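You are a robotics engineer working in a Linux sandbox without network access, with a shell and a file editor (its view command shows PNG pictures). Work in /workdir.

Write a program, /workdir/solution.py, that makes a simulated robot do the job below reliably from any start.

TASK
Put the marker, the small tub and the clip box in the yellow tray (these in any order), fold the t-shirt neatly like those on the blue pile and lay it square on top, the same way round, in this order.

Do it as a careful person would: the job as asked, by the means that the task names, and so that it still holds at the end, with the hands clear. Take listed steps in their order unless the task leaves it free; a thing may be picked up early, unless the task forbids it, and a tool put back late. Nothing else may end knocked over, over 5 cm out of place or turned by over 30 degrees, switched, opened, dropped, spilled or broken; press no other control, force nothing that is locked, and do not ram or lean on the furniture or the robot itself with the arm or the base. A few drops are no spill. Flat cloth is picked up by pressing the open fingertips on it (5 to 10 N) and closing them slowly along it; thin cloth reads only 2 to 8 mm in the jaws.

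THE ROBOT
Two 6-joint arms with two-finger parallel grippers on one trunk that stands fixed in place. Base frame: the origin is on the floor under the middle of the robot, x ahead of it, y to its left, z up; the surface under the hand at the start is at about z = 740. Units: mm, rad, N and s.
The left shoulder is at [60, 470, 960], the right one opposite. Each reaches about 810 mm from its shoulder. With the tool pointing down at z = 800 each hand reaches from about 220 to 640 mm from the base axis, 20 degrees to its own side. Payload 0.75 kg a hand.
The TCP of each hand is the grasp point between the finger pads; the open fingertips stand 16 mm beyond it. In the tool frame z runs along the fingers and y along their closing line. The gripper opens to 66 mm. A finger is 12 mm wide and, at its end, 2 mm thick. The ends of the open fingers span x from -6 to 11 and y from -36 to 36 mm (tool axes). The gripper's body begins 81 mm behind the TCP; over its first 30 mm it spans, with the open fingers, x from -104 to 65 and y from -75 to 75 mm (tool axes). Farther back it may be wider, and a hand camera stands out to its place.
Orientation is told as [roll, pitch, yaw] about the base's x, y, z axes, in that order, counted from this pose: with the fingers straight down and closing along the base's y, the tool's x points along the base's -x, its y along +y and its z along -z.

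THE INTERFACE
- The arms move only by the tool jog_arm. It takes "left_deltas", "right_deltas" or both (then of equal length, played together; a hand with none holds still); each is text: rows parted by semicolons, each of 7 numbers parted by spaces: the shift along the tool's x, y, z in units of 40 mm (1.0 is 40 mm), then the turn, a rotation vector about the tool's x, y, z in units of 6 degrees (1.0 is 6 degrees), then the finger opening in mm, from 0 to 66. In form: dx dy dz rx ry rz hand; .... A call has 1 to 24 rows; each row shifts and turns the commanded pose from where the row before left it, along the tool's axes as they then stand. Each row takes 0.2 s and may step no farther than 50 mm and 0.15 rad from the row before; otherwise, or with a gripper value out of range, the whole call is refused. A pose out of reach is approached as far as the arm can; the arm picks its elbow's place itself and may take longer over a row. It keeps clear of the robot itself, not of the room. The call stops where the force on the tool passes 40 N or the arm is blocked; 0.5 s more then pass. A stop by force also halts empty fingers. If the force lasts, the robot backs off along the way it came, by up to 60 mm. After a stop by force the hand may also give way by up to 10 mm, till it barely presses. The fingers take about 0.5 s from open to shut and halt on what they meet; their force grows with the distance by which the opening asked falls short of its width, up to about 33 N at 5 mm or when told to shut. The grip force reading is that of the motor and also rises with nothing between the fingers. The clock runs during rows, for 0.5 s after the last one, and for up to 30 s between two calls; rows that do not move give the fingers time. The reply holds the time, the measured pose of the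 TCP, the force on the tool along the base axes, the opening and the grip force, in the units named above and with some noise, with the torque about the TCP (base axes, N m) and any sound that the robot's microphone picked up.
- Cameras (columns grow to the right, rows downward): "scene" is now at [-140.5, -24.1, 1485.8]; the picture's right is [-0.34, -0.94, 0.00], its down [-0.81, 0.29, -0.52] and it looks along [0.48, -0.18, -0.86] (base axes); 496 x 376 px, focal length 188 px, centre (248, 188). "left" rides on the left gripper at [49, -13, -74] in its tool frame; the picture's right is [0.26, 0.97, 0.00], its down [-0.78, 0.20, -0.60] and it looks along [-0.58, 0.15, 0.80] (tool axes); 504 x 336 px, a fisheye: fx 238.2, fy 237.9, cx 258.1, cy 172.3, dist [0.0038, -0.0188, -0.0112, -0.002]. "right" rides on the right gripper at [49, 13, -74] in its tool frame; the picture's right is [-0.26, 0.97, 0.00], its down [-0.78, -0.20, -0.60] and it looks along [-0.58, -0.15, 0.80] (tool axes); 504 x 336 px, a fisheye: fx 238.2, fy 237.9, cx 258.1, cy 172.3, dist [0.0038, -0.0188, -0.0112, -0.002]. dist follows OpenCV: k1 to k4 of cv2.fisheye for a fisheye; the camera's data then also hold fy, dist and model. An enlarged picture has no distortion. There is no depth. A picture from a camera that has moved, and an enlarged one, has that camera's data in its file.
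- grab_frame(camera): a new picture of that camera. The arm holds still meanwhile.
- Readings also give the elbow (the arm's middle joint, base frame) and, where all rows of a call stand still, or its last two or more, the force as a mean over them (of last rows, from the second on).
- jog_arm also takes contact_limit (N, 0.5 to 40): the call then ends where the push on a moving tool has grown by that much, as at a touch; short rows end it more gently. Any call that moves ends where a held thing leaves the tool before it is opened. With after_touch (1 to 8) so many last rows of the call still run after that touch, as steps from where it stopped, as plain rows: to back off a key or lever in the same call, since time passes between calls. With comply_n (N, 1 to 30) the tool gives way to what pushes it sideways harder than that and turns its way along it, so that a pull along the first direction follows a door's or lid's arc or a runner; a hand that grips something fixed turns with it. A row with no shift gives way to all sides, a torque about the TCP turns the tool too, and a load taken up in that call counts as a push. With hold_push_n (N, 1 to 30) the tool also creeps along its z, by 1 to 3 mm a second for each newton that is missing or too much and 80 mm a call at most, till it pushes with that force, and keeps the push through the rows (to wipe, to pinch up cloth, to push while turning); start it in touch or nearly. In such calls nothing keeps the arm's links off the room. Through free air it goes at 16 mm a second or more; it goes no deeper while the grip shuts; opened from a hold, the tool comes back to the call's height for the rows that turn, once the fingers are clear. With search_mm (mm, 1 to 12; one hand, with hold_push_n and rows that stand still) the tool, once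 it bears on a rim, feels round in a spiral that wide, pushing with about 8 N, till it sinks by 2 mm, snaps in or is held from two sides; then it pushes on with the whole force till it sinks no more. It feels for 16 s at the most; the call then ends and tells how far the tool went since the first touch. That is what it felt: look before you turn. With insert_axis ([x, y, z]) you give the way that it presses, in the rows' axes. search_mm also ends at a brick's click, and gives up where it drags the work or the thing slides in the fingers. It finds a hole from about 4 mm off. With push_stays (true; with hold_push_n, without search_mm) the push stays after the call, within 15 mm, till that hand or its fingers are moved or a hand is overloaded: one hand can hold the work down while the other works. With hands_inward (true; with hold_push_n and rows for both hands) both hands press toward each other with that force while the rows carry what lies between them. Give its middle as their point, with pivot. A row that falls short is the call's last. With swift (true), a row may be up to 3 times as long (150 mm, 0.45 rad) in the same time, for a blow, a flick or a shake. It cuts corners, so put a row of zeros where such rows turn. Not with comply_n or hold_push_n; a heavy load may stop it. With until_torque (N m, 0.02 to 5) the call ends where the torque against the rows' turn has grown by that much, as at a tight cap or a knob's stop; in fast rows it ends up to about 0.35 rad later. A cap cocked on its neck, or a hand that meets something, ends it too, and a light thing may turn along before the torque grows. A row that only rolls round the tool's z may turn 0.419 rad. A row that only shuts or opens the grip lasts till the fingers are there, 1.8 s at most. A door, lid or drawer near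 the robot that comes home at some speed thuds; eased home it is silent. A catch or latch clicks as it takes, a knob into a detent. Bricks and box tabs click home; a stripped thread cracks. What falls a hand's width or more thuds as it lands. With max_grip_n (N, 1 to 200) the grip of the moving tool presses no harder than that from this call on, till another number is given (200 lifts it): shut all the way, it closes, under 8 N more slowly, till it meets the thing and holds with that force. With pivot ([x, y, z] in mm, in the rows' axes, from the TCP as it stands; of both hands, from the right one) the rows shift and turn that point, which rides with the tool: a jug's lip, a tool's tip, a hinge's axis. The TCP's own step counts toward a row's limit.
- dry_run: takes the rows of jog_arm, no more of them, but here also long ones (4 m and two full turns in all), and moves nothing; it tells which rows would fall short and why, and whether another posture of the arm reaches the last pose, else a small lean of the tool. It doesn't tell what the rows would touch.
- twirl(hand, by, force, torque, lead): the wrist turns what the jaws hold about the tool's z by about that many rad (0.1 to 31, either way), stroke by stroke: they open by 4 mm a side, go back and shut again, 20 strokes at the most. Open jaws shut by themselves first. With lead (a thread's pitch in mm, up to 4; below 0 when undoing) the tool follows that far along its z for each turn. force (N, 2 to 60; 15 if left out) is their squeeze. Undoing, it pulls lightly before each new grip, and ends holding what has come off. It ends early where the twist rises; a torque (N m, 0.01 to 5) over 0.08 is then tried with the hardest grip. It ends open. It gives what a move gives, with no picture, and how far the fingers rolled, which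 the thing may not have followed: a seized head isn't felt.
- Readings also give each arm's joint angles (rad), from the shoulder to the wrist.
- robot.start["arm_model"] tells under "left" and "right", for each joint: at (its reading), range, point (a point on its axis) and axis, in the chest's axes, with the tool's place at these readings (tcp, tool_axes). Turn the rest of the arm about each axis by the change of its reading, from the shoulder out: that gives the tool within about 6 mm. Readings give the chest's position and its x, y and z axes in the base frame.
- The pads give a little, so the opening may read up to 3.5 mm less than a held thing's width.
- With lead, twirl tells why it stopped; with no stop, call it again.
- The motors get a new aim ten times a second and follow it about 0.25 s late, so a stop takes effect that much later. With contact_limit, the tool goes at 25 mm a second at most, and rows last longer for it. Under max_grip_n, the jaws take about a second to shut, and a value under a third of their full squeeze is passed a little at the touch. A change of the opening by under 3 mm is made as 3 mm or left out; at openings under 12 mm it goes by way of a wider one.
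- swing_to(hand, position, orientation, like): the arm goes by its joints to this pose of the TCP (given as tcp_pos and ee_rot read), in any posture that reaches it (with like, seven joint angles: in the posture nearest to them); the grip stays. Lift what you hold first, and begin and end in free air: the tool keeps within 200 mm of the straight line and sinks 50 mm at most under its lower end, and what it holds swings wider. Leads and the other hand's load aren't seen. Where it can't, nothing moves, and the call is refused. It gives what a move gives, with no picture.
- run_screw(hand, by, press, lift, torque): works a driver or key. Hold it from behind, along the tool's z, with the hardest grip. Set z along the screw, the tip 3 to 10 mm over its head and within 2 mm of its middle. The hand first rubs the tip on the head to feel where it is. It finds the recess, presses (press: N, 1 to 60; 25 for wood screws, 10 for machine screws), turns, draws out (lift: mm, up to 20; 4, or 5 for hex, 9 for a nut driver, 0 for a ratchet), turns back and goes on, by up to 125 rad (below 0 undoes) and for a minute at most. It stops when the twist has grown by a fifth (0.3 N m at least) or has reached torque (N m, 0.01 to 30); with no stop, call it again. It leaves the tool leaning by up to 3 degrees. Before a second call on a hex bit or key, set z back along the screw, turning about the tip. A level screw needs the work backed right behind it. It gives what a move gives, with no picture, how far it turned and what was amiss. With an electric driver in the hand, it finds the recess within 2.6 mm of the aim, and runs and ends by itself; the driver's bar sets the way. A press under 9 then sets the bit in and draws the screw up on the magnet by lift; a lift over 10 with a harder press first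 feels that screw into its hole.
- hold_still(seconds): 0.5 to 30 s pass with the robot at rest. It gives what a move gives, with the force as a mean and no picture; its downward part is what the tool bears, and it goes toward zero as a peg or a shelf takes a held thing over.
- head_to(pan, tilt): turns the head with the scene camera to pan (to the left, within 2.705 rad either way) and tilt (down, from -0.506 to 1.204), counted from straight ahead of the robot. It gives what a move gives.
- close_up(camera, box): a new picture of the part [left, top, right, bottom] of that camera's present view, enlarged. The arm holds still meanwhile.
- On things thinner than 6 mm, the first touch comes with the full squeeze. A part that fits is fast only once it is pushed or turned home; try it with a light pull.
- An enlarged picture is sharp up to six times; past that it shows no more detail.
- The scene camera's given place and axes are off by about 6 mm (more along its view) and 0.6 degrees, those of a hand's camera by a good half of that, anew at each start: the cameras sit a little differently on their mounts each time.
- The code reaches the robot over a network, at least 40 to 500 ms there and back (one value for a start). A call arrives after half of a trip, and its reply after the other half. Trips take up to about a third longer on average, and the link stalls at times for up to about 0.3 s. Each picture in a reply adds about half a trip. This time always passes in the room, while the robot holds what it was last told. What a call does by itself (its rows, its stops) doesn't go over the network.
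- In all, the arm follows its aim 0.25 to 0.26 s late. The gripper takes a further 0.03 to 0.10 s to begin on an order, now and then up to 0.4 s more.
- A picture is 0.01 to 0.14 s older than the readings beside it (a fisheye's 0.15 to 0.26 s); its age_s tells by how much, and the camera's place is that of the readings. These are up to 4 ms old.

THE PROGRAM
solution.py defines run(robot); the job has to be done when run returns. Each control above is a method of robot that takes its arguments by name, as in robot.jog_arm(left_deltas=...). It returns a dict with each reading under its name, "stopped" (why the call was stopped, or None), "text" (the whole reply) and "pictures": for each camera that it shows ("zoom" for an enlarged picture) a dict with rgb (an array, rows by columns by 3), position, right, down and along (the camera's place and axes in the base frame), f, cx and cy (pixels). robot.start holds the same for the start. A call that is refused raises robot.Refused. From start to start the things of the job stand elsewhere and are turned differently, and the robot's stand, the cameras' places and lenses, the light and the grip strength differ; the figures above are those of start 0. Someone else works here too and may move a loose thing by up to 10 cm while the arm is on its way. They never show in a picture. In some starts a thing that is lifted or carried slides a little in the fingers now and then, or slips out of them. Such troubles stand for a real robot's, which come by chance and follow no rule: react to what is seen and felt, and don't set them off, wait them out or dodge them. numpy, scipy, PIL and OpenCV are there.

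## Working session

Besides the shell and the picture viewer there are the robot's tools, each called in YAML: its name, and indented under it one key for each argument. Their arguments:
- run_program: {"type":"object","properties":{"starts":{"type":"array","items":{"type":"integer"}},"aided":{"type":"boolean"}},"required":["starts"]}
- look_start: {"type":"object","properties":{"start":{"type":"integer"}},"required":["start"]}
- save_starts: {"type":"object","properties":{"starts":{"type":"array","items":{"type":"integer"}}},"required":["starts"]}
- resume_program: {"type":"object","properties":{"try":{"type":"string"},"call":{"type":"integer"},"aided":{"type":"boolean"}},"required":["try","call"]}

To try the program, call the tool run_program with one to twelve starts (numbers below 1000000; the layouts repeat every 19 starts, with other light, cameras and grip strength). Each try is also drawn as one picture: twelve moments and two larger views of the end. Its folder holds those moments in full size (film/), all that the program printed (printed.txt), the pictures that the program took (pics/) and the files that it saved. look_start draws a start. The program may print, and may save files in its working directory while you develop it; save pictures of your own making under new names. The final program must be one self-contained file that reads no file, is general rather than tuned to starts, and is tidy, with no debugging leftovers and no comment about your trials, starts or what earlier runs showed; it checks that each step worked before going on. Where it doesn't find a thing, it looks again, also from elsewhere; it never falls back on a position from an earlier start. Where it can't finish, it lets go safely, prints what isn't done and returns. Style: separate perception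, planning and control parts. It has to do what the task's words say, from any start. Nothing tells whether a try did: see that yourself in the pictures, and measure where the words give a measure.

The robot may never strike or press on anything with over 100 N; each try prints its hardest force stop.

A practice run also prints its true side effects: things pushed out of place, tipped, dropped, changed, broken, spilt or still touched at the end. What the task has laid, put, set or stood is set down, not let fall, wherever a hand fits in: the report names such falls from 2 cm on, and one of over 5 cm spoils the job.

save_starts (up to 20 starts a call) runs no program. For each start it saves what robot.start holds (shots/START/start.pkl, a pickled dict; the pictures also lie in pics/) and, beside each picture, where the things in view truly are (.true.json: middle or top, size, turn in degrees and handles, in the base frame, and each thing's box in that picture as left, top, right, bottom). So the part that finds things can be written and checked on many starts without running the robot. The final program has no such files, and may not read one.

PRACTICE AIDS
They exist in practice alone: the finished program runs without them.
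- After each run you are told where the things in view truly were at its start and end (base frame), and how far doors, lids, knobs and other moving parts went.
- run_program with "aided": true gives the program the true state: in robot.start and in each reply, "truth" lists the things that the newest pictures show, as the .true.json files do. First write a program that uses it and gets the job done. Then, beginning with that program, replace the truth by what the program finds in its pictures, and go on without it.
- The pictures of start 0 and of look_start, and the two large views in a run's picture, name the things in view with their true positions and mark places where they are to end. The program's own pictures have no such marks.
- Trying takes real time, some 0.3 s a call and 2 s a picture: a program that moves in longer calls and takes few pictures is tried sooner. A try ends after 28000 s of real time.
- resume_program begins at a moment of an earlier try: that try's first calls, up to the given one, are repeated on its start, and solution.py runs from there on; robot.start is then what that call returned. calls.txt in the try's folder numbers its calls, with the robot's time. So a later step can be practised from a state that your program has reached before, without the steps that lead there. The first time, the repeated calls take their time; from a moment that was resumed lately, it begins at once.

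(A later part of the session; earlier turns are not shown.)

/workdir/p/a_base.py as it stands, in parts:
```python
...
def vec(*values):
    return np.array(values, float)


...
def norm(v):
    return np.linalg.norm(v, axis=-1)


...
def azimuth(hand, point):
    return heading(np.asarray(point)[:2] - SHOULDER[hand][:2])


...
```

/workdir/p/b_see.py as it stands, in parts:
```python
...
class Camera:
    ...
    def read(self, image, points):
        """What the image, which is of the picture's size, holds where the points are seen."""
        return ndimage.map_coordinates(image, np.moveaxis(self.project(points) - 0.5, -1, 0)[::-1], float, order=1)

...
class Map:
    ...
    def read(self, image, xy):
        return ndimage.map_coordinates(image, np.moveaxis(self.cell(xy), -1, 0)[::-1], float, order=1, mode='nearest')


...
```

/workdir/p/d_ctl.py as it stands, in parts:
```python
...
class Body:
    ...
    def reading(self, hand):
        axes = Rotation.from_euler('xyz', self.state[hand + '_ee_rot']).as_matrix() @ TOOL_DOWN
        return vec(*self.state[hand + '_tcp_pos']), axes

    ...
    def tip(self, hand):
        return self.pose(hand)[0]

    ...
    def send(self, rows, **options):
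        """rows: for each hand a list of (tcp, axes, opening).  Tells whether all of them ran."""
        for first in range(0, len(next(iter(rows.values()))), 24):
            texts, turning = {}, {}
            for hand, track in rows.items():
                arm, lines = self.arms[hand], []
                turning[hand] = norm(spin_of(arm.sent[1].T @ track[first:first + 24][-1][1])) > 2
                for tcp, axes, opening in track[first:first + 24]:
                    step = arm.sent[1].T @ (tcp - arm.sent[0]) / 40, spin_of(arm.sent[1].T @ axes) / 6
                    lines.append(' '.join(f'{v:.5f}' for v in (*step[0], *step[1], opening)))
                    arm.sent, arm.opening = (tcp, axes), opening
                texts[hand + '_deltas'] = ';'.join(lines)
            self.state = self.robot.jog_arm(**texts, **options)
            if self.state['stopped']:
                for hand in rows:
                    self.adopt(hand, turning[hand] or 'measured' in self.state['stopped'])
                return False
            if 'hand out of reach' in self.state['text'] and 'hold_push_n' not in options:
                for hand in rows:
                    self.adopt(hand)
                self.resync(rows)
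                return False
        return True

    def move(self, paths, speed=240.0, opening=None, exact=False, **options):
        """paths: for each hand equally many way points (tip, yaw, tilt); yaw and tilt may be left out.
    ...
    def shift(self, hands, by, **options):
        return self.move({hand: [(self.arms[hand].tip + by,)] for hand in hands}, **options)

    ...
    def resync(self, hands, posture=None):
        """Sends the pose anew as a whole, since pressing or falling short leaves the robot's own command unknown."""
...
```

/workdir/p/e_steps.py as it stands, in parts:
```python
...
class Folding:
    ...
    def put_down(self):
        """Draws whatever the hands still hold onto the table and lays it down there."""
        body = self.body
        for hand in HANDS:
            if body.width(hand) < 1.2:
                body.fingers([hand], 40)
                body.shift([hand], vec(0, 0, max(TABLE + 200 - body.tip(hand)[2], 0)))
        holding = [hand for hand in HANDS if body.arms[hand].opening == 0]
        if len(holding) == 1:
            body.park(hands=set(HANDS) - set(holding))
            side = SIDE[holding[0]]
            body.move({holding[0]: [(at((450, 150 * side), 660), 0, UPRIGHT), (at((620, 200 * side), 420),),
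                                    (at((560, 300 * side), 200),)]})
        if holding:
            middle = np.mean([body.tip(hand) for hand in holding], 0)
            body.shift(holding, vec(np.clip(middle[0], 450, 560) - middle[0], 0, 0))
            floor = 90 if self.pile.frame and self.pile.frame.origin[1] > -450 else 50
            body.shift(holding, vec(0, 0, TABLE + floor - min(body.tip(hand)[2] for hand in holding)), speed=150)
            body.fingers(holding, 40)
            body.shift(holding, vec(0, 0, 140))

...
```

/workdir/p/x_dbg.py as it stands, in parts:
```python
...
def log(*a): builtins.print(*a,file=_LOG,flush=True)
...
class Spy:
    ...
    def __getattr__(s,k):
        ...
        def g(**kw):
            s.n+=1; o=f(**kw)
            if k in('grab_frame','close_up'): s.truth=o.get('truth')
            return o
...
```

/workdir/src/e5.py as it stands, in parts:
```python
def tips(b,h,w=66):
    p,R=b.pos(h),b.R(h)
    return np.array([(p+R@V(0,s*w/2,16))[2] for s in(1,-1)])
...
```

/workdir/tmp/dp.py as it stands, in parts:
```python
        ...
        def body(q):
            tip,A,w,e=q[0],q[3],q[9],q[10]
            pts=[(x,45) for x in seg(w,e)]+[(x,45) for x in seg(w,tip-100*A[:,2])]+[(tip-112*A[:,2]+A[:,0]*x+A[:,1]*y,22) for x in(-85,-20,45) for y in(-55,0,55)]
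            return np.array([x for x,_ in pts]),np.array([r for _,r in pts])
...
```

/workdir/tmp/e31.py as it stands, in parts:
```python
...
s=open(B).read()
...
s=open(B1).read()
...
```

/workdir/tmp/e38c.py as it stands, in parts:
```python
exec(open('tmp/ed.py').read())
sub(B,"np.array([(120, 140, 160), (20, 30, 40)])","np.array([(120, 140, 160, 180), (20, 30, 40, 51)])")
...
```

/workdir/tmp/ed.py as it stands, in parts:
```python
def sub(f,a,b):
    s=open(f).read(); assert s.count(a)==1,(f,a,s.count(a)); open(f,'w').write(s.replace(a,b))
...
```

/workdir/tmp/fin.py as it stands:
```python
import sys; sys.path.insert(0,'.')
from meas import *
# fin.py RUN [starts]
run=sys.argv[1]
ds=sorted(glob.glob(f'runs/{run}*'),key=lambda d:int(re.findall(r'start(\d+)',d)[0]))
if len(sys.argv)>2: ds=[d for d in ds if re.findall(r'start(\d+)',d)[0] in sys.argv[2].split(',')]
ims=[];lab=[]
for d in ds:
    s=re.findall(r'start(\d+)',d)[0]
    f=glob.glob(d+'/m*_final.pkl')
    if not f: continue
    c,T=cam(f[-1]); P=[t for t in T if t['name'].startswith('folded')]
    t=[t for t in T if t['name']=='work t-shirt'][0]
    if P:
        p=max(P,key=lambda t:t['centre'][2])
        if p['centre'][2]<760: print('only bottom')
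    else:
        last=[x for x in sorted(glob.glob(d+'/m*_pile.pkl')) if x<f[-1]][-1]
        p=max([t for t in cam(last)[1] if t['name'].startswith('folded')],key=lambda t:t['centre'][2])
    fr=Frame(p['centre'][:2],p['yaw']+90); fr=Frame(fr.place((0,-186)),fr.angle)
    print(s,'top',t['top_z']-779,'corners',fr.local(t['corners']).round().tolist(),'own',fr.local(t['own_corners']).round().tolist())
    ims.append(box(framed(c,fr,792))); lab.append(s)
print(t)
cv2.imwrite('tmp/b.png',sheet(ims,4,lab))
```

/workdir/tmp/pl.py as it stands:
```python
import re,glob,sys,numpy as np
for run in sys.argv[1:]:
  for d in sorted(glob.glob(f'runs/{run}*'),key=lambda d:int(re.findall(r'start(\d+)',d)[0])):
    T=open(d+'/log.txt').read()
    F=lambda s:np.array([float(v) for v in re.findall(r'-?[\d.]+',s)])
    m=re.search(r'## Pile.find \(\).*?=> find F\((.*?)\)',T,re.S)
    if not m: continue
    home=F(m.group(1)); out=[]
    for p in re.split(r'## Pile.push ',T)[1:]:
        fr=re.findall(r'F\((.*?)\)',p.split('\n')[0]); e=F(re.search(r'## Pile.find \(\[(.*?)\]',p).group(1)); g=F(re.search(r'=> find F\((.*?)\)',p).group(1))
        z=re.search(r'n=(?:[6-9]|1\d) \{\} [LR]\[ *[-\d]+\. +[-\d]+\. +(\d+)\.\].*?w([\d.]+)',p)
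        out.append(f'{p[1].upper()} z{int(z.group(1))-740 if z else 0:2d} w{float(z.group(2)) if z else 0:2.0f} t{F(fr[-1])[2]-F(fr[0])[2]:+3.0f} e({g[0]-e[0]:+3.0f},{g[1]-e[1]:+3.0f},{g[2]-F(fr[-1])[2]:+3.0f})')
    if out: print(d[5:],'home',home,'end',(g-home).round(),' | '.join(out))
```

```bash
cd /workdir; cat > tmp/e38d.py <<'E'
exec(open('tmp/ed.py').read())
sub(D,'''                self.resync(rows)
                return False
''','''                self.resync(rows)
                return all(norm(self.reading(hand)[0] - track[-1][0]) < 20 for hand, track in rows.items())
''')
sub(E,'''            body.shift(holding, vec(np.clip(middle[0], 450, 560) - middle[0], 0, 0))
''','''            tips = {hand: body.tip(hand) + vec(np.clip(middle[0], 450, 560) - middle[0], 0, 0) for hand in holding}
            body.move({hand: [(tip, np.clip(body.arms[hand].yaw, *(azimuth(hand, tip) + vec(-120, 120))))] for hand, tip in tips.items()})
''')
sub(X,'''            if k in('grab_frame','close_up'): s.truth''','''            if 'hand out of reach' in o.get('text',''): log('SHORT',s.n,[l for l in o['text'].split('\\n') if 'reach' in l])
            if k in('grab_frame','close_up'): s.truth''')
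E
python3 tmp/e38d.py; ./mk.sh a_base.py b_see.py b1_things.py b2_cloth.py c_plan.py c1_things.py c2_shirt.py d_ctl.py e_steps.py x_dbg.py x_var.py; time python3 mock.py 7 | tail -3; python3 -m pyflakes solution.py 2>&1 | head
```

```text
push (F(450,-429;23.8), F(562,-740;10.0), 1000) -> F(515,-582;21.9) contact [143.  -3.]
push (F(515,-582;21.9), F(562,-740;10.0), 1000) -> F(562,-740;11.4) contact [143. -18.]
7 ok 277
python3.13: No module named pyflakes
real	0m3.381s
user	0m3.409s
sys	0m0.201s
```

run_program:
  starts: [103,104,105,106,107,108,109,110,111,112,116,117]
  aided: true

```text
start 103: the program ran to its end; ended at 364 s after 276 calls; force stops 0; side effects: none; picture: runs/038_start103/film.png
truly, at the start (base frame, mm): marker middle [607.0, 118.0, 750.0], turned -75.0 degrees; yellow tray top [351.0, 147.0, 744.0], turned -90.0 degrees; small tub middle [510.0, 242.0, 763.0], turned -72.0 degrees; clip box middle [497.0, 83.0, 754.0], turned -129.0 degrees; work t-shirt middle [543.0, -171.0, 757.0], its own corners (two of the hem, then the upper outer ends) [[769.0, -449.0, 742.0], [292.0, -436.0, 742.0], [457.0, 14.0, 743.0], [637.0, 0.0, 741.0]], the middle of its top edge [566.0, -48.0, 776.0], 49% lying open; yellow tray middle [351.0, 147.0, 755.0], turned -90.0 degrees
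truly, at the end (base frame, mm): marker middle [386.0, 150.0, 754.0], turned -95.0 degrees; yellow tray top [350.0, 150.0, 744.0], turned -91.0 degrees; small tub middle [323.0, 200.0, 767.0], turned -91.0 degrees; clip box middle [324.0, 105.0, 758.0], turned -89.0 degrees; work t-shirt middle [599.0, -742.0, 789.0], its own corners (two of the hem, then the upper outer ends) [[726.0, -741.0, 780.0], [722.0, -849.0, 781.0], [652.0, -723.0, 780.0], [660.0, -801.0, 786.0]], the middle of its top edge [781.0, -785.0, 781.0], 31% lying open; yellow tray middle [350.0, 150.0, 755.0], turned -91.0 degrees

start 104: the program ran to its end; ended at 320 s after 270 calls; force stops 0; side effects: none; picture: runs/038_start104/film.png
truly, at the start (base frame, mm): marker middle [611.0, 139.0, 750.0], turned -60.0 degrees; yellow tray top [363.0, 180.0, 744.0], turned -95.0 degrees; small tub middle [508.0, 205.0, 763.0], turned -96.0 degrees; clip box middle [517.0, 125.0, 754.0], turned -87.0 degrees; work t-shirt middle [543.0, -171.0, 757.0], its own corners (two of the hem, then the upper outer ends) [[769.0, -450.0, 742.0], [291.0, -436.0, 742.0], [457.0, 14.0, 743.0], [637.0, -1.0, 741.0]], the middle of its top edge [566.0, -48.0, 776.0], 49% lying open; yellow tray middle [363.0, 180.0, 755.0], turned -95.0 degrees
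truly, at the end (base frame, mm): marker middle [394.0, 180.0, 754.0], turned -97.0 degrees; yellow tray top [359.0, 183.0, 744.0], turned -96.0 degrees; small tub middle [333.0, 236.0, 767.0], turned -107.0 degrees; clip box middle [331.0, 140.0, 758.0], turned -96.0 degrees; work t-shirt middle [510.0, -725.0, 789.0], its own corners (two of the hem, then the upper outer ends) [[678.0, -696.0, 781.0], [632.0, -795.0, 781.0], [564.0, -698.0, 780.0], [558.0, -778.0, 786.0]], the middle of its top edge [689.0, -754.0, 781.0], 30% lying open; folded blue t-shirt middle [531.0, -720.0, 769.0], turned -101.0 degrees; yellow tray middle [359.0, 183.0, 755.0], turned -96.0 degrees; folded blue t-shirt middle [546.0, -721.0, 749.0], turned -104.0 degrees

start 105: the program ran to its end; ended at 349 s after 283 calls; force stops 0; side effects: none; picture: runs/038_start105/film.png
truly, at the start (base frame, mm): marker middle [663.0, 112.0, 750.0], turned -53.0 degrees; yellow tray top [344.0, 156.0, 744.0], turned -88.0 degrees; small tub middle [493.0, 211.0, 763.0], turned -82.0 degrees; clip box middle [498.0, 64.0, 754.0], turned -114.0 degrees; work t-shirt middle [543.0, -171.0, 757.0], its own corners (two of the hem, then the upper outer ends) [[769.0, -449.0, 742.0], [292.0, -436.0, 742.0], [457.0, 14.0, 743.0], [637.0, 0.0, 741.0]], the middle of its top edge [566.0, -48.0, 776.0], 49% lying open; yellow tray middle [344.0, 156.0, 755.0], turned -88.0 degrees
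truly, at the end (base frame, mm): marker middle [381.0, 159.0, 754.0], turned -92.0 degrees; yellow tray top [343.0, 156.0, 744.0], turned -88.0 degrees; small tub middle [316.0, 209.0, 767.0], turned -99.0 degrees; clip box middle [322.0, 109.0, 758.0], turned -88.0 degrees; work t-shirt middle [593.0, -723.0, 788.0], its own corners (two of the hem, then the upper outer ends) [[734.0, -695.0, 788.0], [713.0, -815.0, 781.0], [655.0, -697.0, 780.0], [648.0, -780.0, 785.0]], the middle of its top edge [770.0, -765.0, 781.0], 31% lying open; yellow tray middle [343.0, 156.0, 755.0], turned -88.0 degrees; folded blue t-shirt middle [604.0, -725.0, 769.0], turned -105.0 degrees; folded blue t-shirt middle [618.0, -721.0, 749.0], turned -108.0 degrees

start 106: the program ran to its end; ended at 365 s after 283 calls; force stops 0; side effects: none; picture: runs/038_start106/film.png
truly, at the start (base frame, mm): marker middle [648.0, 130.0, 750.0], turned -104.0 degrees; yellow tray top [355.0, 179.0, 744.0], turned -95.0 degrees; small tub middle [510.0, 251.0, 763.0], turned -66.0 degrees; clip box middle [512.0, 145.0, 754.0], turned -102.0 degrees; work t-shirt middle [543.0, -171.0, 757.0], its own corners (two of the hem, then the upper outer ends) [[769.0, -450.0, 742.0], [291.0, -436.0, 742.0], [457.0, 14.0, 743.0], [637.0, -1.0, 741.0]], the middle of its top edge [566.0, -48.0, 776.0], 49% lying open; yellow tray middle [355.0, 179.0, 755.0], turned -95.0 degrees
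truly, at the end (base frame, mm): marker middle [388.0, 177.0, 754.0], turned -95.0 degrees; yellow tray top [349.0, 180.0, 744.0], turned -95.0 degrees; small tub middle [326.0, 238.0, 767.0], turned -80.0 degrees; clip box middle [319.0, 136.0, 758.0], turned -94.0 degrees; work t-shirt middle [606.0, -715.0, 789.0], its own corners (two of the hem, then the upper outer ends) [[755.0, -660.0, 781.0], [733.0, -758.0, 781.0], [664.0, -674.0, 780.0], [667.0, -762.0, 788.0]], the middle of its top edge [793.0, -723.0, 781.0], 31% lying open; yellow tray middle [349.0, 180.0, 755.0], turned -95.0 degrees; folded blue t-shirt middle [621.0, -711.0, 769.0], turned -94.0 degrees; folded blue t-shirt middle [638.0, -716.0, 749.0], turned -97.0 degrees

start 107: the program ran to its end; ended at 355 s after 262 calls; force stops 0; side effects: none; picture: runs/038_start107/film.png
truly, at the start (base frame, mm): marker middle [583.0, 180.0, 750.0], turned -80.0 degrees; yellow tray top [341.0, 148.0, 744.0], turned -90.0 degrees; small tub middle [494.0, 215.0, 763.0], turned -68.0 degrees; clip box middle [510.0, 115.0, 754.0], turned -120.0 degrees; work t-shirt middle [543.0, -171.0, 757.0], its own corners (two of the hem, then the upper outer ends) [[769.0, -450.0, 742.0], [291.0, -436.0, 742.0], [457.0, 14.0, 743.0], [637.0, -1.0, 741.0]], the middle of its top edge [566.0, -48.0, 776.0], 49% lying open; yellow tray middle [341.0, 148.0, 755.0], turned -90.0 degrees
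truly, at the end (base frame, mm): marker middle [367.0, 149.0, 754.0], turned -91.0 degrees; yellow tray top [328.0, 148.0, 744.0], turned -91.0 degrees; small tub middle [304.0, 195.0, 767.0], turned -85.0 degrees; clip box middle [304.0, 103.0, 758.0], turned -91.0 degrees; work t-shirt middle [597.0, -746.0, 789.0], its own corners (two of the hem, then the upper outer ends) [[712.0, -638.0, 781.0], [727.0, -748.0, 781.0], [642.0, -692.0, 780.0], [667.0, -768.0, 790.0]], the middle of its top edge [778.0, -691.0, 781.0], 31% lying open; yellow tray middle [328.0, 148.0, 755.0], turned -91.0 degrees; folded blue t-shirt middle [611.0, -739.0, 769.0], turned -76.0 degrees

start 108: the program ran to its end; ended at 366 s after 271 calls; force stops 1, the hardest at 40 N; side effects: none; picture: runs/038_start108/film.png
truly, at the start (base frame, mm): marker middle [649.0, 169.0, 750.0], turned -111.0 degrees; yellow tray top [356.0, 181.0, 744.0], turned -93.0 degrees; small tub middle [513.0, 242.0, 763.0], turned -96.0 degrees; clip box middle [493.0, 75.0, 754.0], turned -129.0 degrees; work t-shirt middle [543.0, -171.0, 757.0], its own corners (two of the hem, then the upper outer ends) [[769.0, -449.0, 742.0], [292.0, -436.0, 742.0], [457.0, 14.0, 743.0], [637.0, 0.0, 741.0]], the middle of its top edge [566.0, -48.0, 776.0], 49% lying open; yellow tray middle [356.0, 181.0, 755.0], turned -93.0 degrees
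truly, at the end (base frame, mm): marker middle [392.0, 181.0, 754.0], turned -93.0 degrees; yellow tray top [350.0, 182.0, 744.0], turned -93.0 degrees; small tub middle [328.0, 235.0, 767.0], turned -109.0 degrees; clip box middle [328.0, 136.0, 758.0], turned -92.0 degrees; work t-shirt middle [489.0, -738.0, 788.0], its own corners (two of the hem, then the upper outer ends) [[614.0, -635.0, 781.0], [610.0, -749.0, 781.0], [542.0, -688.0, 780.0], [565.0, -767.0, 789.0]], the middle of its top edge [674.0, -687.0, 781.0], 31% lying open; folded blue t-shirt middle [503.0, -734.0, 769.0], turned -79.0 degrees; yellow tray middle [350.0, 182.0, 755.0], turned -93.0 degrees; folded blue t-shirt middle [516.0, -725.0, 749.0], turned -81.0 degrees

start 109: the program ran to its end; ended at 344 s after 258 calls; force stops 0; side effects: none; picture: runs/038_start109/film.png
truly, at the start (base frame, mm): marker middle [619.0, 189.0, 750.0], turned -68.0 degrees; yellow tray top [376.0, 238.0, 744.0], turned -91.0 degrees; small tub middle [513.0, 254.0, 763.0], turned -90.0 degrees; clip box middle [504.0, 74.0, 754.0], turned -117.0 degrees; work t-shirt middle [543.0, -171.0, 757.0], its own corners (two of the hem, then the upper outer ends) [[769.0, -450.0, 742.0], [291.0, -436.0, 742.0], [457.0, 14.0, 743.0], [637.0, -1.0, 741.0]], the middle of its top edge [566.0, -48.0, 776.0], 49% lying open
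truly, at the end (base frame, mm): marker middle [414.0, 237.0, 754.0], turned -90.0 degrees; yellow tray top [373.0, 242.0, 744.0], turned -90.0 degrees; small tub middle [348.0, 292.0, 767.0], turned -94.0 degrees; clip box middle [352.0, 195.0, 758.0], turned -90.0 degrees; work t-shirt middle [605.0, -721.0, 788.0], its own corners (two of the hem, then the upper outer ends) [[727.0, -680.0, 784.0], [728.0, -780.0, 781.0], [665.0, -688.0, 780.0], [678.0, -770.0, 786.0]], the middle of its top edge [799.0, -718.0, 781.0], 32% lying open; yellow tray middle [373.0, 242.0, 755.0], turned -90.0 degrees; folded blue t-shirt middle [626.0, -717.0, 769.0], turned -93.0 degrees

start 110: the program ran to its end; ended at 427 s after 260 calls; force stops 0; side effects: none; picture: runs/038_start110/film.png
truly, at the start (base frame, mm): marker middle [667.0, 120.0, 750.0], turned -59.0 degrees; yellow tray top [363.0, 238.0, 744.0], turned -92.0 degrees; small tub middle [506.0, 234.0, 763.0], turned -64.0 degrees; clip box middle [488.0, 55.0, 754.0], turned -92.0 degrees; work t-shirt middle [543.0, -171.0, 757.0], its own corners (two of the hem, then the upper outer ends) [[769.0, -449.0, 742.0], [292.0, -436.0, 742.0], [457.0, 14.0, 743.0], [637.0, 0.0, 741.0]], the middle of its top edge [566.0, -48.0, 776.0], 49% lying open; yellow tray middle [363.0, 238.0, 755.0], turned -92.0 degrees
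truly, at the end (base frame, mm): marker middle [403.0, 243.0, 754.0], turned -94.0 degrees; yellow tray top [366.0, 245.0, 744.0], turned -91.0 degrees; small tub middle [336.0, 300.0, 767.0], turned -66.0 degrees; clip box middle [337.0, 202.0, 758.0], turned -90.0 degrees; work t-shirt middle [563.0, -736.0, 789.0], its own corners (two of the hem, then the upper outer ends) [[704.0, -727.0, 781.0], [688.0, -827.0, 781.0], [623.0, -718.0, 780.0], [607.0, -779.0, 794.0]], the middle of its top edge [744.0, -771.0, 781.0], 31% lying open; yellow tray middle [366.0, 245.0, 755.0], turned -91.0 degrees; folded blue t-shirt middle [575.0, -734.0, 769.0], turned -105.0 degrees; folded blue t-shirt middle [589.0, -732.0, 749.0], turned -108.0 degrees

start 111: the program ran to its end; ended at 380 s after 304 calls; force stops 0; side effects: none; picture: runs/038_start111/film.png
truly, at the start (base frame, mm): marker middle [680.0, 152.0, 750.0], turned -58.0 degrees; yellow tray top [363.0, 206.0, 744.0], turned -96.0 degrees; small tub middle [499.0, 218.0, 763.0], turned -67.0 degrees; clip box middle [495.0, 97.0, 754.0], turned -104.0 degrees; work t-shirt middle [543.0, -171.0, 757.0], its own corners (two of the hem, then the upper outer ends) [[769.0, -450.0, 742.0], [291.0, -436.0, 742.0], [457.0, 14.0, 743.0], [637.0, -1.0, 741.0]], the middle of its top edge [566.0, -48.0, 776.0], 49% lying open; yellow tray middle [363.0, 206.0, 755.0], turned -96.0 degrees
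truly, at the end (base frame, mm): marker middle [416.0, 207.0, 754.0], turned -99.0 degrees; yellow tray top [378.0, 206.0, 744.0], turned -96.0 degrees; small tub middle [358.0, 264.0, 767.0], turned -72.0 degrees; clip box middle [347.0, 168.0, 758.0], turned -104.0 degrees; work t-shirt middle [576.0, -743.0, 790.0], its own corners (two of the hem, then the upper outer ends) [[668.0, -597.0, 791.0], [729.0, -734.0, 785.0], [617.0, -684.0, 780.0], [645.0, -764.0, 786.0]], the middle of its top edge [744.0, -682.0, 781.0], 30% lying open; yellow tray middle [378.0, 206.0, 755.0], turned -96.0 degrees; folded blue t-shirt middle [574.0, -736.0, 769.0], turned -73.0 degrees; folded blue t-shirt middle [587.0, -734.0, 749.0], turned -75.0 degrees

start 112: the program ran to its end; ended at 330 s after 259 calls; force stops 0; side effects: none; picture: runs/038_start112/film.png
truly, at the start (base frame, mm): marker middle [600.0, 191.0, 750.0], turned -98.0 degrees; yellow tray top [360.0, 189.0, 744.0], turned -93.0 degrees; small tub middle [500.0, 204.0, 763.0], turned -85.0 degrees; clip box middle [504.0, 103.0, 754.0], turned -138.0 degrees; work t-shirt middle [543.0, -171.0, 757.0], its own corners (two of the hem, then the upper outer ends) [[769.0, -450.0, 742.0], [291.0, -436.0, 742.0], [457.0, 14.0, 743.0], [637.0, -1.0, 741.0]], the middle of its top edge [566.0, -48.0, 776.0], 49% lying open; yellow tray middle [360.0, 189.0, 755.0], turned -93.0 degrees
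truly, at the end (base frame, mm): marker middle [397.0, 188.0, 754.0], turned -94.0 degrees; yellow tray top [355.0, 193.0, 744.0], turned -94.0 degrees; small tub middle [331.0, 249.0, 767.0], turned -94.0 degrees; clip box middle [333.0, 152.0, 758.0], turned -95.0 degrees; work t-shirt middle [478.0, -707.0, 790.0], its own corners (two of the hem, then the upper outer ends) [[599.0, -639.0, 783.0], [587.0, -732.0, 788.0], [532.0, -658.0, 780.0], [560.0, -747.0, 788.0]], the middle of its top edge [669.0, -679.0, 781.0], 31% lying open; folded blue t-shirt middle [500.0, -696.0, 769.0], turned -84.0 degrees; folded blue t-shirt middle [514.0, -688.0, 749.0], turned -86.0 degrees; yellow tray middle [355.0, 193.0, 755.0], turned -94.0 degrees

start 116: the program ran to its end; ended at 331 s after 273 calls; force stops 0; side effects: none; picture: runs/038_start116/film.png
truly, at the start (base frame, mm): marker middle [660.0, 170.0, 750.0], turned -77.0 degrees; yellow tray top [356.0, 161.0, 744.0], turned -94.0 degrees; small tub middle [513.0, 242.0, 763.0], turned -73.0 degrees; clip box middle [518.0, 136.0, 754.0], turned -93.0 degrees; work t-shirt middle [543.0, -171.0, 757.0], its own corners (two of the hem, then the upper outer ends) [[769.0, -450.0, 742.0], [291.0, -436.0, 742.0], [457.0, 14.0, 743.0], [637.0, -1.0, 741.0]], the middle of its top edge [566.0, -48.0, 776.0], 49% lying open; yellow tray middle [356.0, 161.0, 755.0], turned -94.0 degrees
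truly, at the end (base frame, mm): marker middle [381.0, 163.0, 754.0], turned -100.0 degrees; yellow tray top [341.0, 167.0, 744.0], turned -98.0 degrees; small tub middle [323.0, 224.0, 767.0], turned -93.0 degrees; clip box middle [315.0, 122.0, 758.0], turned -103.0 degrees; work t-shirt middle [545.0, -743.0, 791.0], its own corners (two of the hem, then the upper outer ends) [[687.0, -691.0, 781.0], [676.0, -789.0, 781.0], [585.0, -702.0, 780.0], [606.0, -790.0, 788.0]], the middle of its top edge [727.0, -737.0, 781.0], 30% lying open; yellow tray middle [341.0, 167.0, 755.0], turned -98.0 degrees; folded blue t-shirt middle [554.0, -735.0, 769.0], turned -89.0 degrees; folded blue t-shirt middle [571.0, -734.0, 749.0], turned -91.0 degrees

start 117: the program ran to its end; ended at 315 s after 257 calls; force stops 0; side effects: none; picture: runs/038_start117/film.png
truly, at the start (base frame, mm): marker middle [569.0, 117.0, 750.0], turned -92.0 degrees; yellow tray top [346.0, 233.0, 744.0], turned -90.0 degrees; small tub middle [494.0, 239.0, 763.0], turned -80.0 degrees; clip box middle [497.0, 126.0, 754.0], turned -131.0 degrees; work t-shirt middle [543.0, -171.0, 757.0], its own corners (two of the hem, then the upper outer ends) [[769.0, -449.0, 742.0], [292.0, -436.0, 742.0], [457.0, 14.0, 743.0], [637.0, 0.0, 741.0]], the middle of its top edge [566.0, -48.0, 776.0], 49% lying open; yellow tray middle [346.0, 233.0, 755.0], turned -90.0 degrees
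truly, at the end (base frame, mm): marker middle [382.0, 234.0, 754.0], turned -93.0 degrees; yellow tray top [342.0, 233.0, 744.0], turned -91.0 degrees; small tub middle [312.0, 285.0, 767.0], turned -88.0 degrees; clip box middle [317.0, 190.0, 758.0], turned -90.0 degrees; work t-shirt middle [574.0, -728.0, 789.0], its own corners (two of the hem, then the upper outer ends) [[681.0, -644.0, 784.0], [709.0, -751.0, 781.0], [635.0, -682.0, 780.0], [650.0, -756.0, 784.0]], the middle of its top edge [759.0, -671.0, 781.0], 32% lying open; yellow tray middle [342.0, 233.0, 755.0], turned -91.0 degrees; folded blue t-shirt middle [593.0, -717.0, 769.0], turned -77.0 degrees; folded blue t-shirt middle [606.0, -707.0, 749.0], turned -80.0 degrees
```

```bash
cd /workdir; cp -r p old/p038; python3 tmp/fin.py 038 | cut -c1-200; cat runs/038*/printed.txt; grep -H "SHORT\|DROOP\|CLINGS True\|!!" runs/038*/log.txt | cut -c1-220; python3 tmp/pl.py 038
```

```text
103 top 44.0 corners [[-150.0, 375.0], [-160.0, 55.0], [128.0, 32.0], [141.0, 375.0]] own [[25.0, 90.0], [-82.0, 68.0], [25.0, 165.0], [-50.0, 139.0]]
104 top 36.0 corners [[-144.0, 375.0], [-161.0, 46.0], [133.0, 38.0], [142.0, 360.0]] own [[52.0, 44.0], [-55.0, 72.0], [28.0, 157.0], [-51.0, 148.0]]
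105 top 41.0 corners [[-137.0, 361.0], [-142.0, 29.0], [158.0, 42.0], [144.0, 367.0]] own [[63.0, 68.0], [-58.0, 57.0], [42.0, 145.0], [-41.0, 130.0]]
106 top 38.0 corners [[-140.0, 368.0], [-147.0, 28.0], [148.0, 34.0], [147.0, 363.0]] own [[61.0, 55.0], [-38.0, 72.0], [40.0, 145.0], [-47.0, 137.0]]
107 top 43.0 corners [[-145.0, 360.0], [-151.0, 34.0], [149.0, 31.0], [139.0, 366.0]] own [[74.0, 62.0], [-37.0, 75.0], [39.0, 144.0], [-41.0, 138.0]]
108 top 42.0 corners [[-142.0, 358.0], [-144.0, 27.0], [154.0, 29.0], [146.0, 360.0]] own [[78.0, 58.0], [-35.0, 84.0], [39.0, 139.0], [-43.0, 132.0]]
109 top 38.0 corners [[-145.0, 372.0], [-152.0, 33.0], [150.0, 32.0], [140.0, 373.0]] own [[42.0, 87.0], [-58.0, 81.0], [31.0, 149.0], [-51.0, 132.0]]
110 top 38.0 corners [[-161.0, 349.0], [-147.0, 28.0], [143.0, 36.0], [140.0, 363.0]] own [[42.0, 64.0], [-60.0, 52.0], [29.0, 144.0], [-34.0, 142.0]]
111 top 36.0 corners [[-151.0, 339.0], [-152.0, 24.0], [143.0, 30.0], [139.0, 346.0]] own [[106.0, 55.0], [-44.0, 37.0], [37.0, 129.0], [-48.0, 127.0]]
112 top 41.0 corners [[-144.0, 375.0], [-154.0, 40.0], [131.0, 26.0], [144.0, 368.0]] own [[48.0, 81.0], [-44.0, 102.0], [36.0, 150.0], [-55.0, 131.0]]
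116 top 42.0 corners [[-144.0, 341.0], [-147.0, 29.0], [139.0, 30.0], [129.0, 361.0]] own [[44.0, 51.0], [-53.0, 63.0], [34.0, 154.0], [-53.0, 134.0]]
117 top 51.0 corners [[-141.0, 364.0], [-158.0, 42.0], [142.0, 30.0], [140.0, 375.0]] own [[53.0, 83.0], [-58.0, 80.0], [27.0, 136.0], [-49.0, 139.0]]
{'name': 'work t-shirt', 'centre': [418.0, -200.0, 789.0], 'corners': [[222.0, -271.0, 798.0], [517.0, -402.0, 780.0], [636.0, -126.0, 807.0], [313.0, -5.0, 796.0]], 'top_z': 830.0, 'own_corners': [[5
runs/038_start103/log.txt:DROOP -3.0
runs/038_start104/log.txt:DROOP 6.0
runs/038_start104/log.txt:SHORT 195 ['right hand out of reach, approached as far as the arm can: row 2 (row 2: joint 2 at its end (1 is at the shoulder); short by 0.0 mm and 0.0 rad)']
runs/038_start105/log.txt:DROOP 9.0
runs/038_start106/log.txt:DROOP 4.0
runs/038_start107/log.txt:DROOP 5.0
runs/038_start108/log.txt:DROOP 1.0
runs/038_start109/log.txt:DROOP 1.0
runs/038_start110/log.txt:DROOP 4.0
runs/038_start111/log.txt:DROOP 3.0
runs/038_start112/log.txt:DROOP 1.0
runs/038_start116/log.txt:DROOP 4.0
runs/038_start117/log.txt:SHORT 150 ['left hand out of reach, approached as far as the arm can: row 2 (row 2: joint 2 at its end (1 is at the shoulder); short by 0.0 mm and 0.0 rad)']
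runs/038_start117/log.txt:DROOP 2.0
038_start103 home [ 632.  -747.    -9.3] end [-6. 12. -6.] L z 7 w66 t+21 e( +2, +5, +2) | R z 5 w14 t+33 e( +8,+19, +8) | R z 5 w66 t-28 e( -2, +8, +3) | R z 7 w14 t-30 e( -8,+12, -7)
038_start104 home [ 530.  -719.   -16.6] end [ 4. -5.  5.] L z 8 w66 t+20 e( +0, -1, +3) | R z 6 w66 t+25 e( +0, -7, +2) | R z 9 w66 t-15 e( +0, +1, +3) | R z 7 w66 t-31 e( +0, -2, +1)
038_start105 home [ 610.  -731.    -9.9] end [-8. 10. -3.] L z 6 w66 t+22 e( +0, +1, +4) | R z 6 w14 t+30 e(+11,+18, +4) | R z 5 w66 t-23 e( +1, +2, +4) | R z 7 w14 t-31 e(-11,+11, -3)
038_start106 home [ 629.  -716.     2.2] end [-7. 13. -4.] L z20 w66 t+22 e(+12, +8, +2) | R z 5 w14 t+30 e( +9,+20, +6) | R z 5 w66 t-20 e( +3, +5, +4) | R z 9 w14 t-24 e(-13,+12, -2)
038_start107 home [ 618.  -739.     5.7] end [-9.  4. 11.] L z 6 w66 t+19 e( -2, +0, +5) | R z 5 w14 t+29 e( -3, -3, +7) | R z16 w14 t-14 e(-16,+10, -3) | R z 5 w66 t-10 e( -0, +7, +4)
038_start108 home [ 498.  -740.    14.4] end [ 3.  7. -2.] L z 8 w66 t+10 e( +5,+17, +2) | R z 5 w66 t+15 e( -6, +4, +1) | R z 6 w14 t +7 e( +4, +2, +3) | R z 7 w14 t -6 e( -2, +6, +1)
038_start109 home [ 637.  -721.     2.1] end [-6.  8. -5.] L z 4 w66 t+22 e( -0, +5, +3) | R z 5 w14 t+33 e( +7,+16, +8) | R z10 w66 t-24 e( -4, +6, +4) | R z 7 w14 t-25 e( -9, +8, -5)
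038_start110 home [ 578.  -742.   -11.4] end [-4. 11. -3.] L z 2 w66 t+19 e( -2, +6, +4) | R z 7 w66 t+26 e( -4, +3, +2) | R z 7 w66 t-13 e( +2, +2, +3) | R z 8 w14 t-34 e( -7,+12, -4)
038_start111 home [ 580.  -739.    15.5] end [-3. -1.  1.] L z 6 w66 t+16 e( -2, -3, +2) | R z 6 w66 t+26 e( +4, -2, +0) | R z 7 w14 t -2 e( -1, -0, +0) | R z 7 w66 t -6 e( -2, -0, +0)
038_start112 home [ 491.  -703.     6.8] end [3. 6. 1.] L z11 w66 t+13 e(+11, +4, +4) | R z 6 w66 t+16 e( -2, -4, +3) | R z 4 w66 t -3 e( +2, +1, +3) | R z11 w66 t -9 e( -1, +5, +2)
038_start116 home [ 545.  -737.    -1.5] end [ 4. -4.  3.] L z 7 w66 t+17 e( +1, -4, +3) | R z 5 w66 t+23 e( +4, -8, +3) | R z10 w66 t-10 e( +1, -5, +3) | R z 5 w66 t-20 e( +2, -4, +2)
038_start117 home [ 591.  -717.     9.6] end [0. 3. 5.] L z17 w66 t+19 e(+10, +6, +1) | R z 5 w66 t+28 e( +1, -7, +2) | R z 8 w66 t -6 e( +1, -4, +4) | R z 9 w66 t-18 e( -2, +3, +5)
```

View /workdir/tmp/b.png

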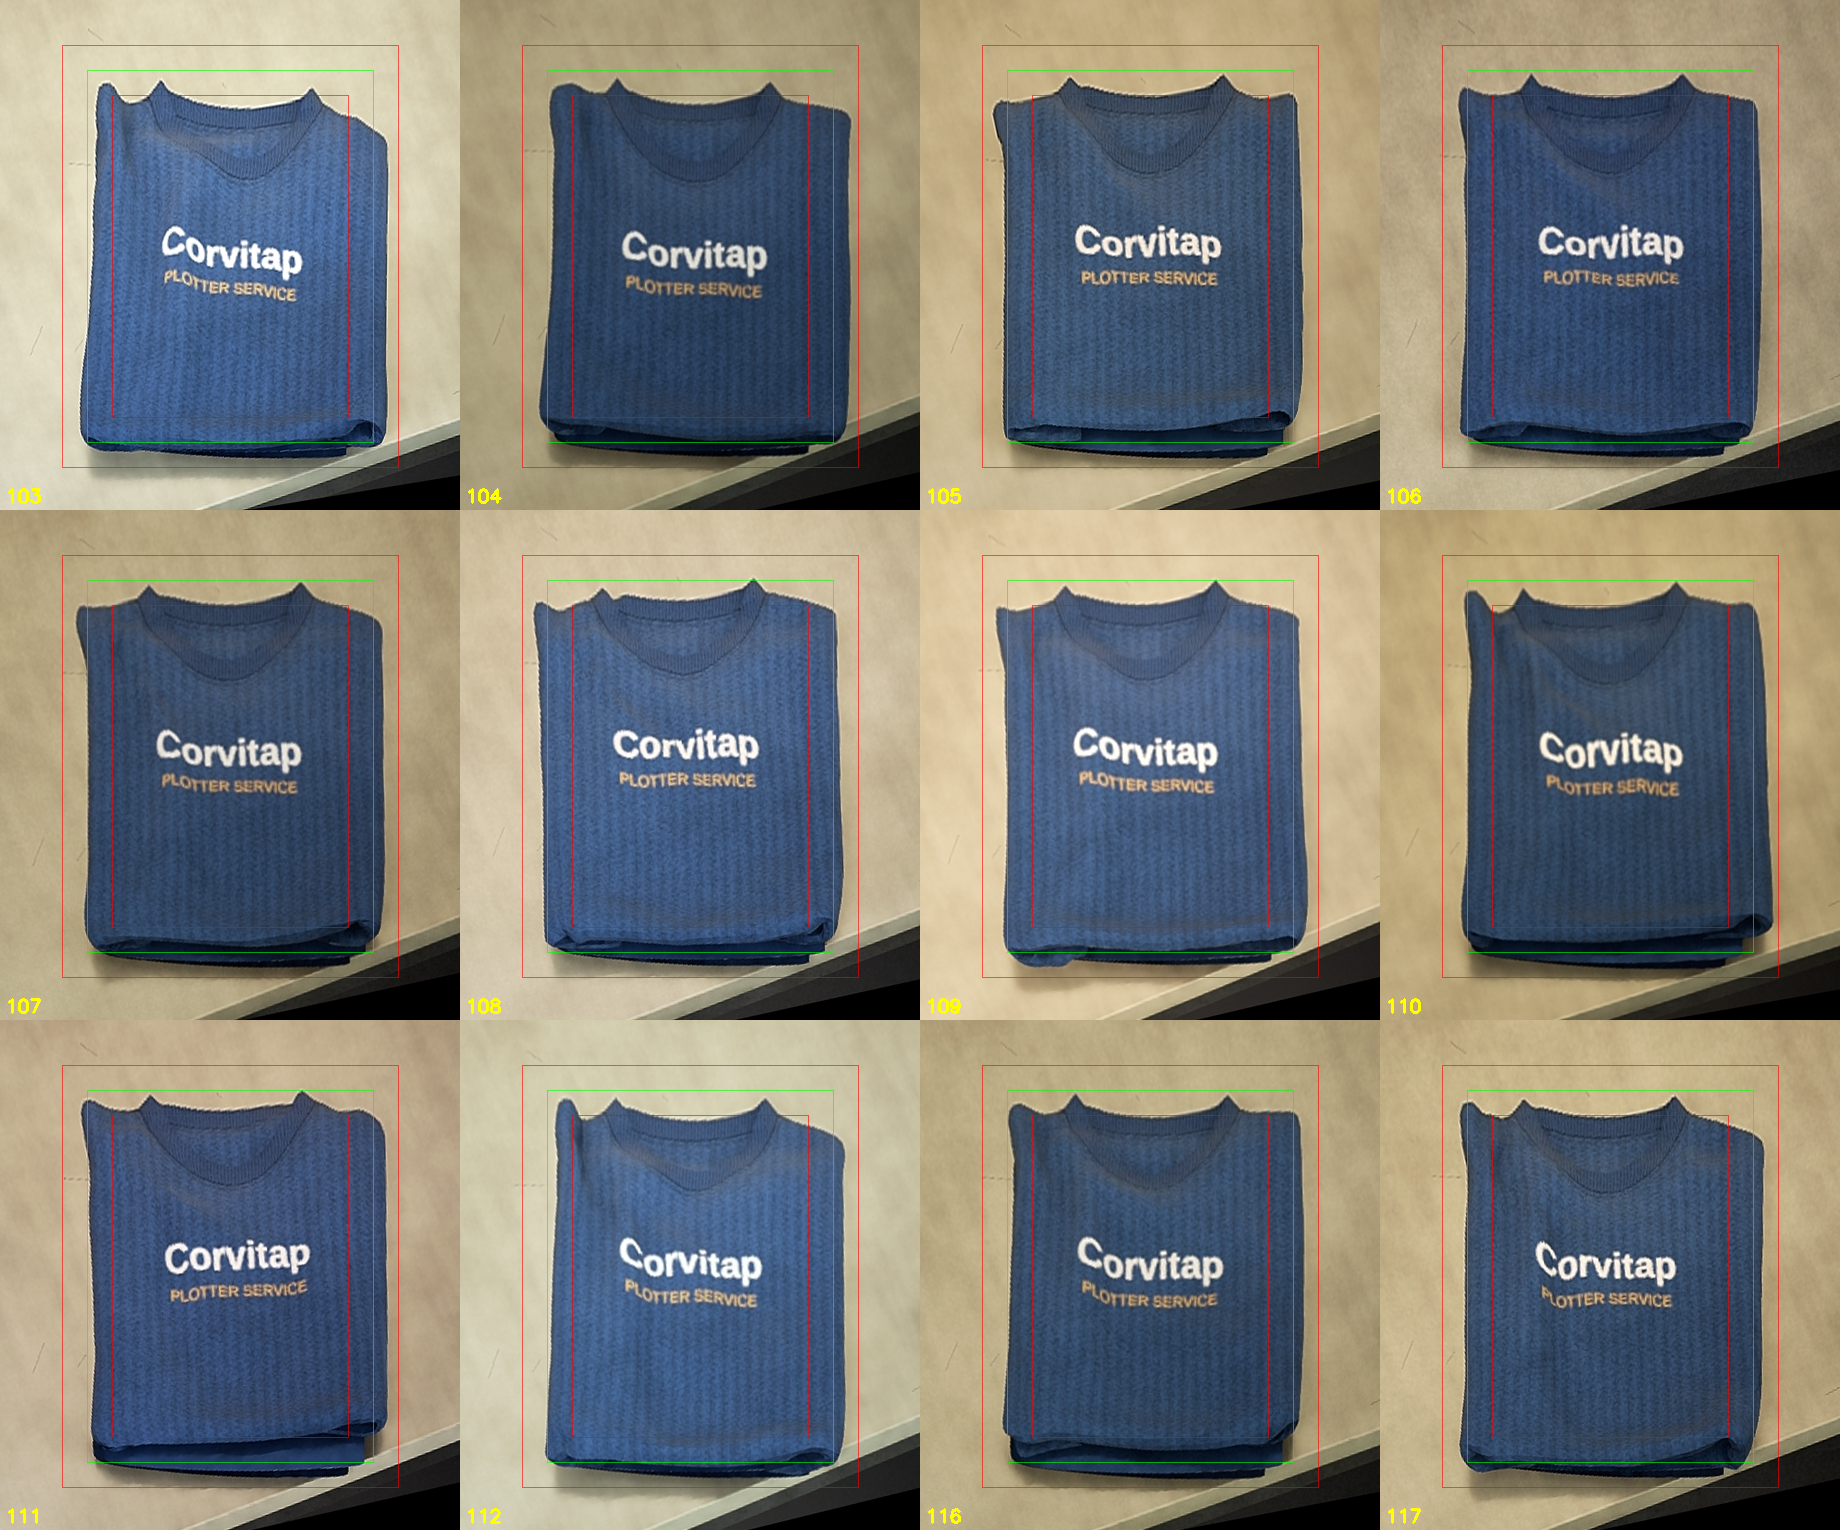

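```bash
cd /workdir; python3 tmp/lv.py 038; grep -h "^PILE" runs/038_start104/log.txt; grep -n -i "force\|blocked" runs/038_start108/log.txt | cut -c1-400; awk '/Folding.shake_out/{f=1} f' runs/038_start111/log.txt | grep -v "^  #" | cut -c1-200 | head -60
```

```text
2 038_start116 near [341. 361.] far [29. 30.] neck [-0. 14.] pile est [3. 3.] moved [-0.  0.] edge 370.0 370 370 skew -0.7 w ('2.9', '7.2') laid [-20.1 -10.4] -5.2
3 038_start117 near [364. 375.] far [42. 30.] neck [ 9. 14.] pile est [5. 2.] moved [-0.  0.] edge 382.0 381 383 skew -12.1 w ('6.5', '5.9') laid [-9.5 -8.3] -3.0
8 038_start103 near [375. 375.] far [55. 32.] neck [-5. 26.] pile est [2. 5.] moved [-0.  0.] edge 372.4 369 375 skew 9.3 w ('6.2', '6.0') laid [-29.5   1.3] -7.9
9 038_start104 near [375. 360.] far [46. 38.] neck [-3. 23.] pile est [-1. -0.] moved [-2. -1.] edge 365.0 365 365 skew 6.9 w ('6.1', '6.0') laid [-16.1   2.5] -3.6
10 038_start105 near [361. 367.] far [29. 42.] neck [ 5. 14.] pile est [2. 2.] moved [-0.  0.] edge 370.0 370 370 skew -7.6 w ('5.4', '6.3') laid [-4.8 -9.8] -1.4
11 038_start106 near [368. 363.] far [28. 34.] neck [ 1. 15.] pile est [5. 2.] moved [-0.  0.] edge 374.0 374 374 skew 3.2 w ('5.9', '7.0') laid [-5.4 -9.3] -0.0
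12 038_start107 near [360. 366.] far [34. 31.] neck [ 7. 12.] pile est [0. 2.] moved [-0.  0.] edge 378.3 376 381 skew -5.2 w ('6.2', '6.4') laid [-10.  -11.6] -3.0
13 038_start108 near [358. 360.] far [27. 29.] neck [15. 11.] pile est [1. 3.] moved [-0.  0.] edge 375.7 378 373 skew -10.0 w ('4.8', '7.0') laid [  3.  -16.1] 0.3
14 038_start109 near [372. 373.] far [33. 32.] neck [ 8. 14.] pile est [5. 2.] moved [-0.  0.] edge 379.8 378 381 skew -5.5 w ('6.1', '7.6') laid [-17.5 -11.7] -5.3
15 038_start110 near [349. 363.] far [28. 36.] neck [10. 15.] pile est [1. 3.] moved [ 0. -0.] edge 369.2 366 373 skew -2.8 w ('6.4', '6.7') laid [ -4.2 -13.4] -0.7
16 038_start111 near [339. 346.] far [24. 30.] neck [ 3. 10.] pile est [1. 1.] moved [-0.  0.] edge 368.0 364 372 skew 1.3 w ('3.7', '6.1') laid [  2.3 -15.6] 2.4
17 038_start112 near [375. 368.] far [40. 26.] neck [ 2. 16.] pile est [1. 5.] moved [-0.  0.] edge 383.7 386 381 skew 1.1 w ('4.4', '7.2') laid [-19.9 -11.4] -5.4
PILE []
PILE []
PILE [([437.0, -194.0, 769.0], -21.0), ([451.0, -186.0, 749.0], -23.0)]
PILE [([437.0, -192.0, 769.0], -21.0), ([451.0, -185.0, 749.0], -24.0)]
PILE [([424.0, -267.0, 769.0], 2.0), ([441.0, -261.0, 749.0], 0.0)]
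PILE []
PILE []
PILE []
238:  #224 t=302.9 r=2134 n=8 {} L[ 420. -100.  748.] e[0. 0. 0.] a[0. 0. 0.] F[-2.  3. -0.] w65.6 stopped in row 8 (left hand): the force on the tool passed its limit at 40 N (the readings are from after the stop); the commanded pose is now the measured one
## Folding.shake_out () call 141 t 148.2 real 184
## Folding.see (4) call 141 t 148.2 real 184
=> see (<<run_path>.Cloth object at 0x7fbefe4b78c0>, None)
## Folding.pinch ({left:H(418,-6;-41;[ 4. -3.]), right:H(318,-405;-22;[-9.  4.])}, {left:1.5, right:1.5}) call 143 t 148.2 real 186
=> pinch {left:H(418,-6;-41;[ 4. -3.]), right:H(318,-405;-22;[-9.  4.])}
CLINGS False
CLINGS False
=> shake_out None
## Folding.smooth () call 160 t 181.5 real 652
## Folding.see (4, 100) call 160 t 181.5 real 652
=> see (<<run_path>.Cloth object at 0x7fbefe252fd0>, F(406,421;97.3))
EDGE 649.5 646 653
## Body.drag ({left:H(572,328;7;[0. 0.]), right:H(632,-145;7;[27.  3.])}, {left:H(572,328;7;[0. 0.]), right:H(636,-178;7;[27.  3.])}, 4, 8) call 163 t 183.8 real 656
=> drag None
## Folding.see (4, 100) call 173 t 196.1 real 713
=> see (<<run_path>.Cloth object at 0x7fbefe253110>, F(406,416;97.5))
EDGE 662.7 665 660
## Body.drag ({left:H(284,285;8;[-8. -1.]), right:H(348,-202;8;[0. 0.])}, {left:H(284,285;8;[-8. -1.]), right:H(351,-221;8;[0. 0.])}, 4, 8) call 176 t 197.7 real 717
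=> drag None
## Folding.see (4, 100) call 185 t 208.4 real 779
=> see (<<run_path>.Cloth object at 0x7fbefe296520>, F(401,412;97.5))
EDGE 664.3 659 669
=> smooth F(401,412;97.5)
## Folding.fold_across (F(401,412;97.5)) call 188 t 209.7 real 782
## Folding.pinch ({left:H(620,65;-7;[37. -5.]), right:H(275,32;8;[0. 0.])}, {left:2.8, right:2.8}) call 188 t 209.7 real 782
=> pinch {left:H(620,65;-7;[37. -5.]), right:H(275,32;8;[0. 0.])}
=> fold_across None
## Folding.unpleat () call 205 t 246.6 real 1162
## Folding.see_folded () call 205 t 246.6 real 1162
## Folding.see (8, 180) call 205 t 246.6 real 1162
=> see (<<run_path>.Cloth object at 0x7fbefe296520>, F(217,241;180.0))
EDGE 368.0 365 371
=> see_folded (<<run_path>.Cloth object at 0x7fbefe296520>, F(217,241;180.0))
DROOP 3.0
=> unpleat None
## Pile.find ([ 579.7 -739.2]) call 208 t 248.5 real 1165
=> find F(580,-739;15.6)
PILE []
## Body.drag ({right:H(508,-649;20;[0. 0.])}, {right:H(434,-73;-17;[0. 0.])}, 39.0, 12) call 210 t 250.6 real 1167
=> drag None
## Pile.find ([ 438. -188.]) call 219 t 265.7 real 1234
=> find F(444,-195;-20.3)
PILE [([445.0, -196.0, 769.0], -21.0), ([458.0, -189.0, 749.0], -24.0)]
## Folding.lay_on_pile () call 221 t 267.4 real 1238
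## Folding.see_folded () call 221 t 267.4 real 1238
## Folding.see (8, 180) call 221 t 267.4 real 1238
=> see (<<run_path>.Cloth object at 0x7fbefe5170b0>, F(217,242;179.9))
EDGE 368.0 364 372
=> see_folded (<<run_path>.Cloth object at 0x7fbefe5170b0>, F(217,242;179.9))
EDGE 368.0 364 372
## Folding.pinch ({left:H(571,98;-180;[21. -0.]), right:H(311,111;13;[21.  5.])}, {left:2.6, right:4.4}, {left:[-8.  0.], right:[18. -0.]}) call 223 t 267.4 real 1241
=> pinch {left:H(571,98;-180;[21. -0.]), right:H(311,111;13;[21.  5.])}
SKEW 1.3 dz -11.5
LAID F(634,-263;-17.9) print in pile frame [  2.3 -15.6] 2.4
=> lay_on_pile None
## Pile.put_back () call 251 t 312.1 real 2025
## Pile.find ([ 444.  -194.8]) call 251 t 312.1 real 2025
=> find F(444,-195;-20.5)
PILE [([445.0, -196.0, 769.0], -21.0), ([458.0, -189.0, 749.0], -24.0)]
## Pile.push (left, (F(439,-40;-20.5), F(427,-53;-17.9), F(417,-65;-15.3), F(407,-78;-12.7), F(398,-92;-10.1), F(389,-106;-7.5), F(381,-120;-4.9))) call 252 t 312.1 real 2026
```

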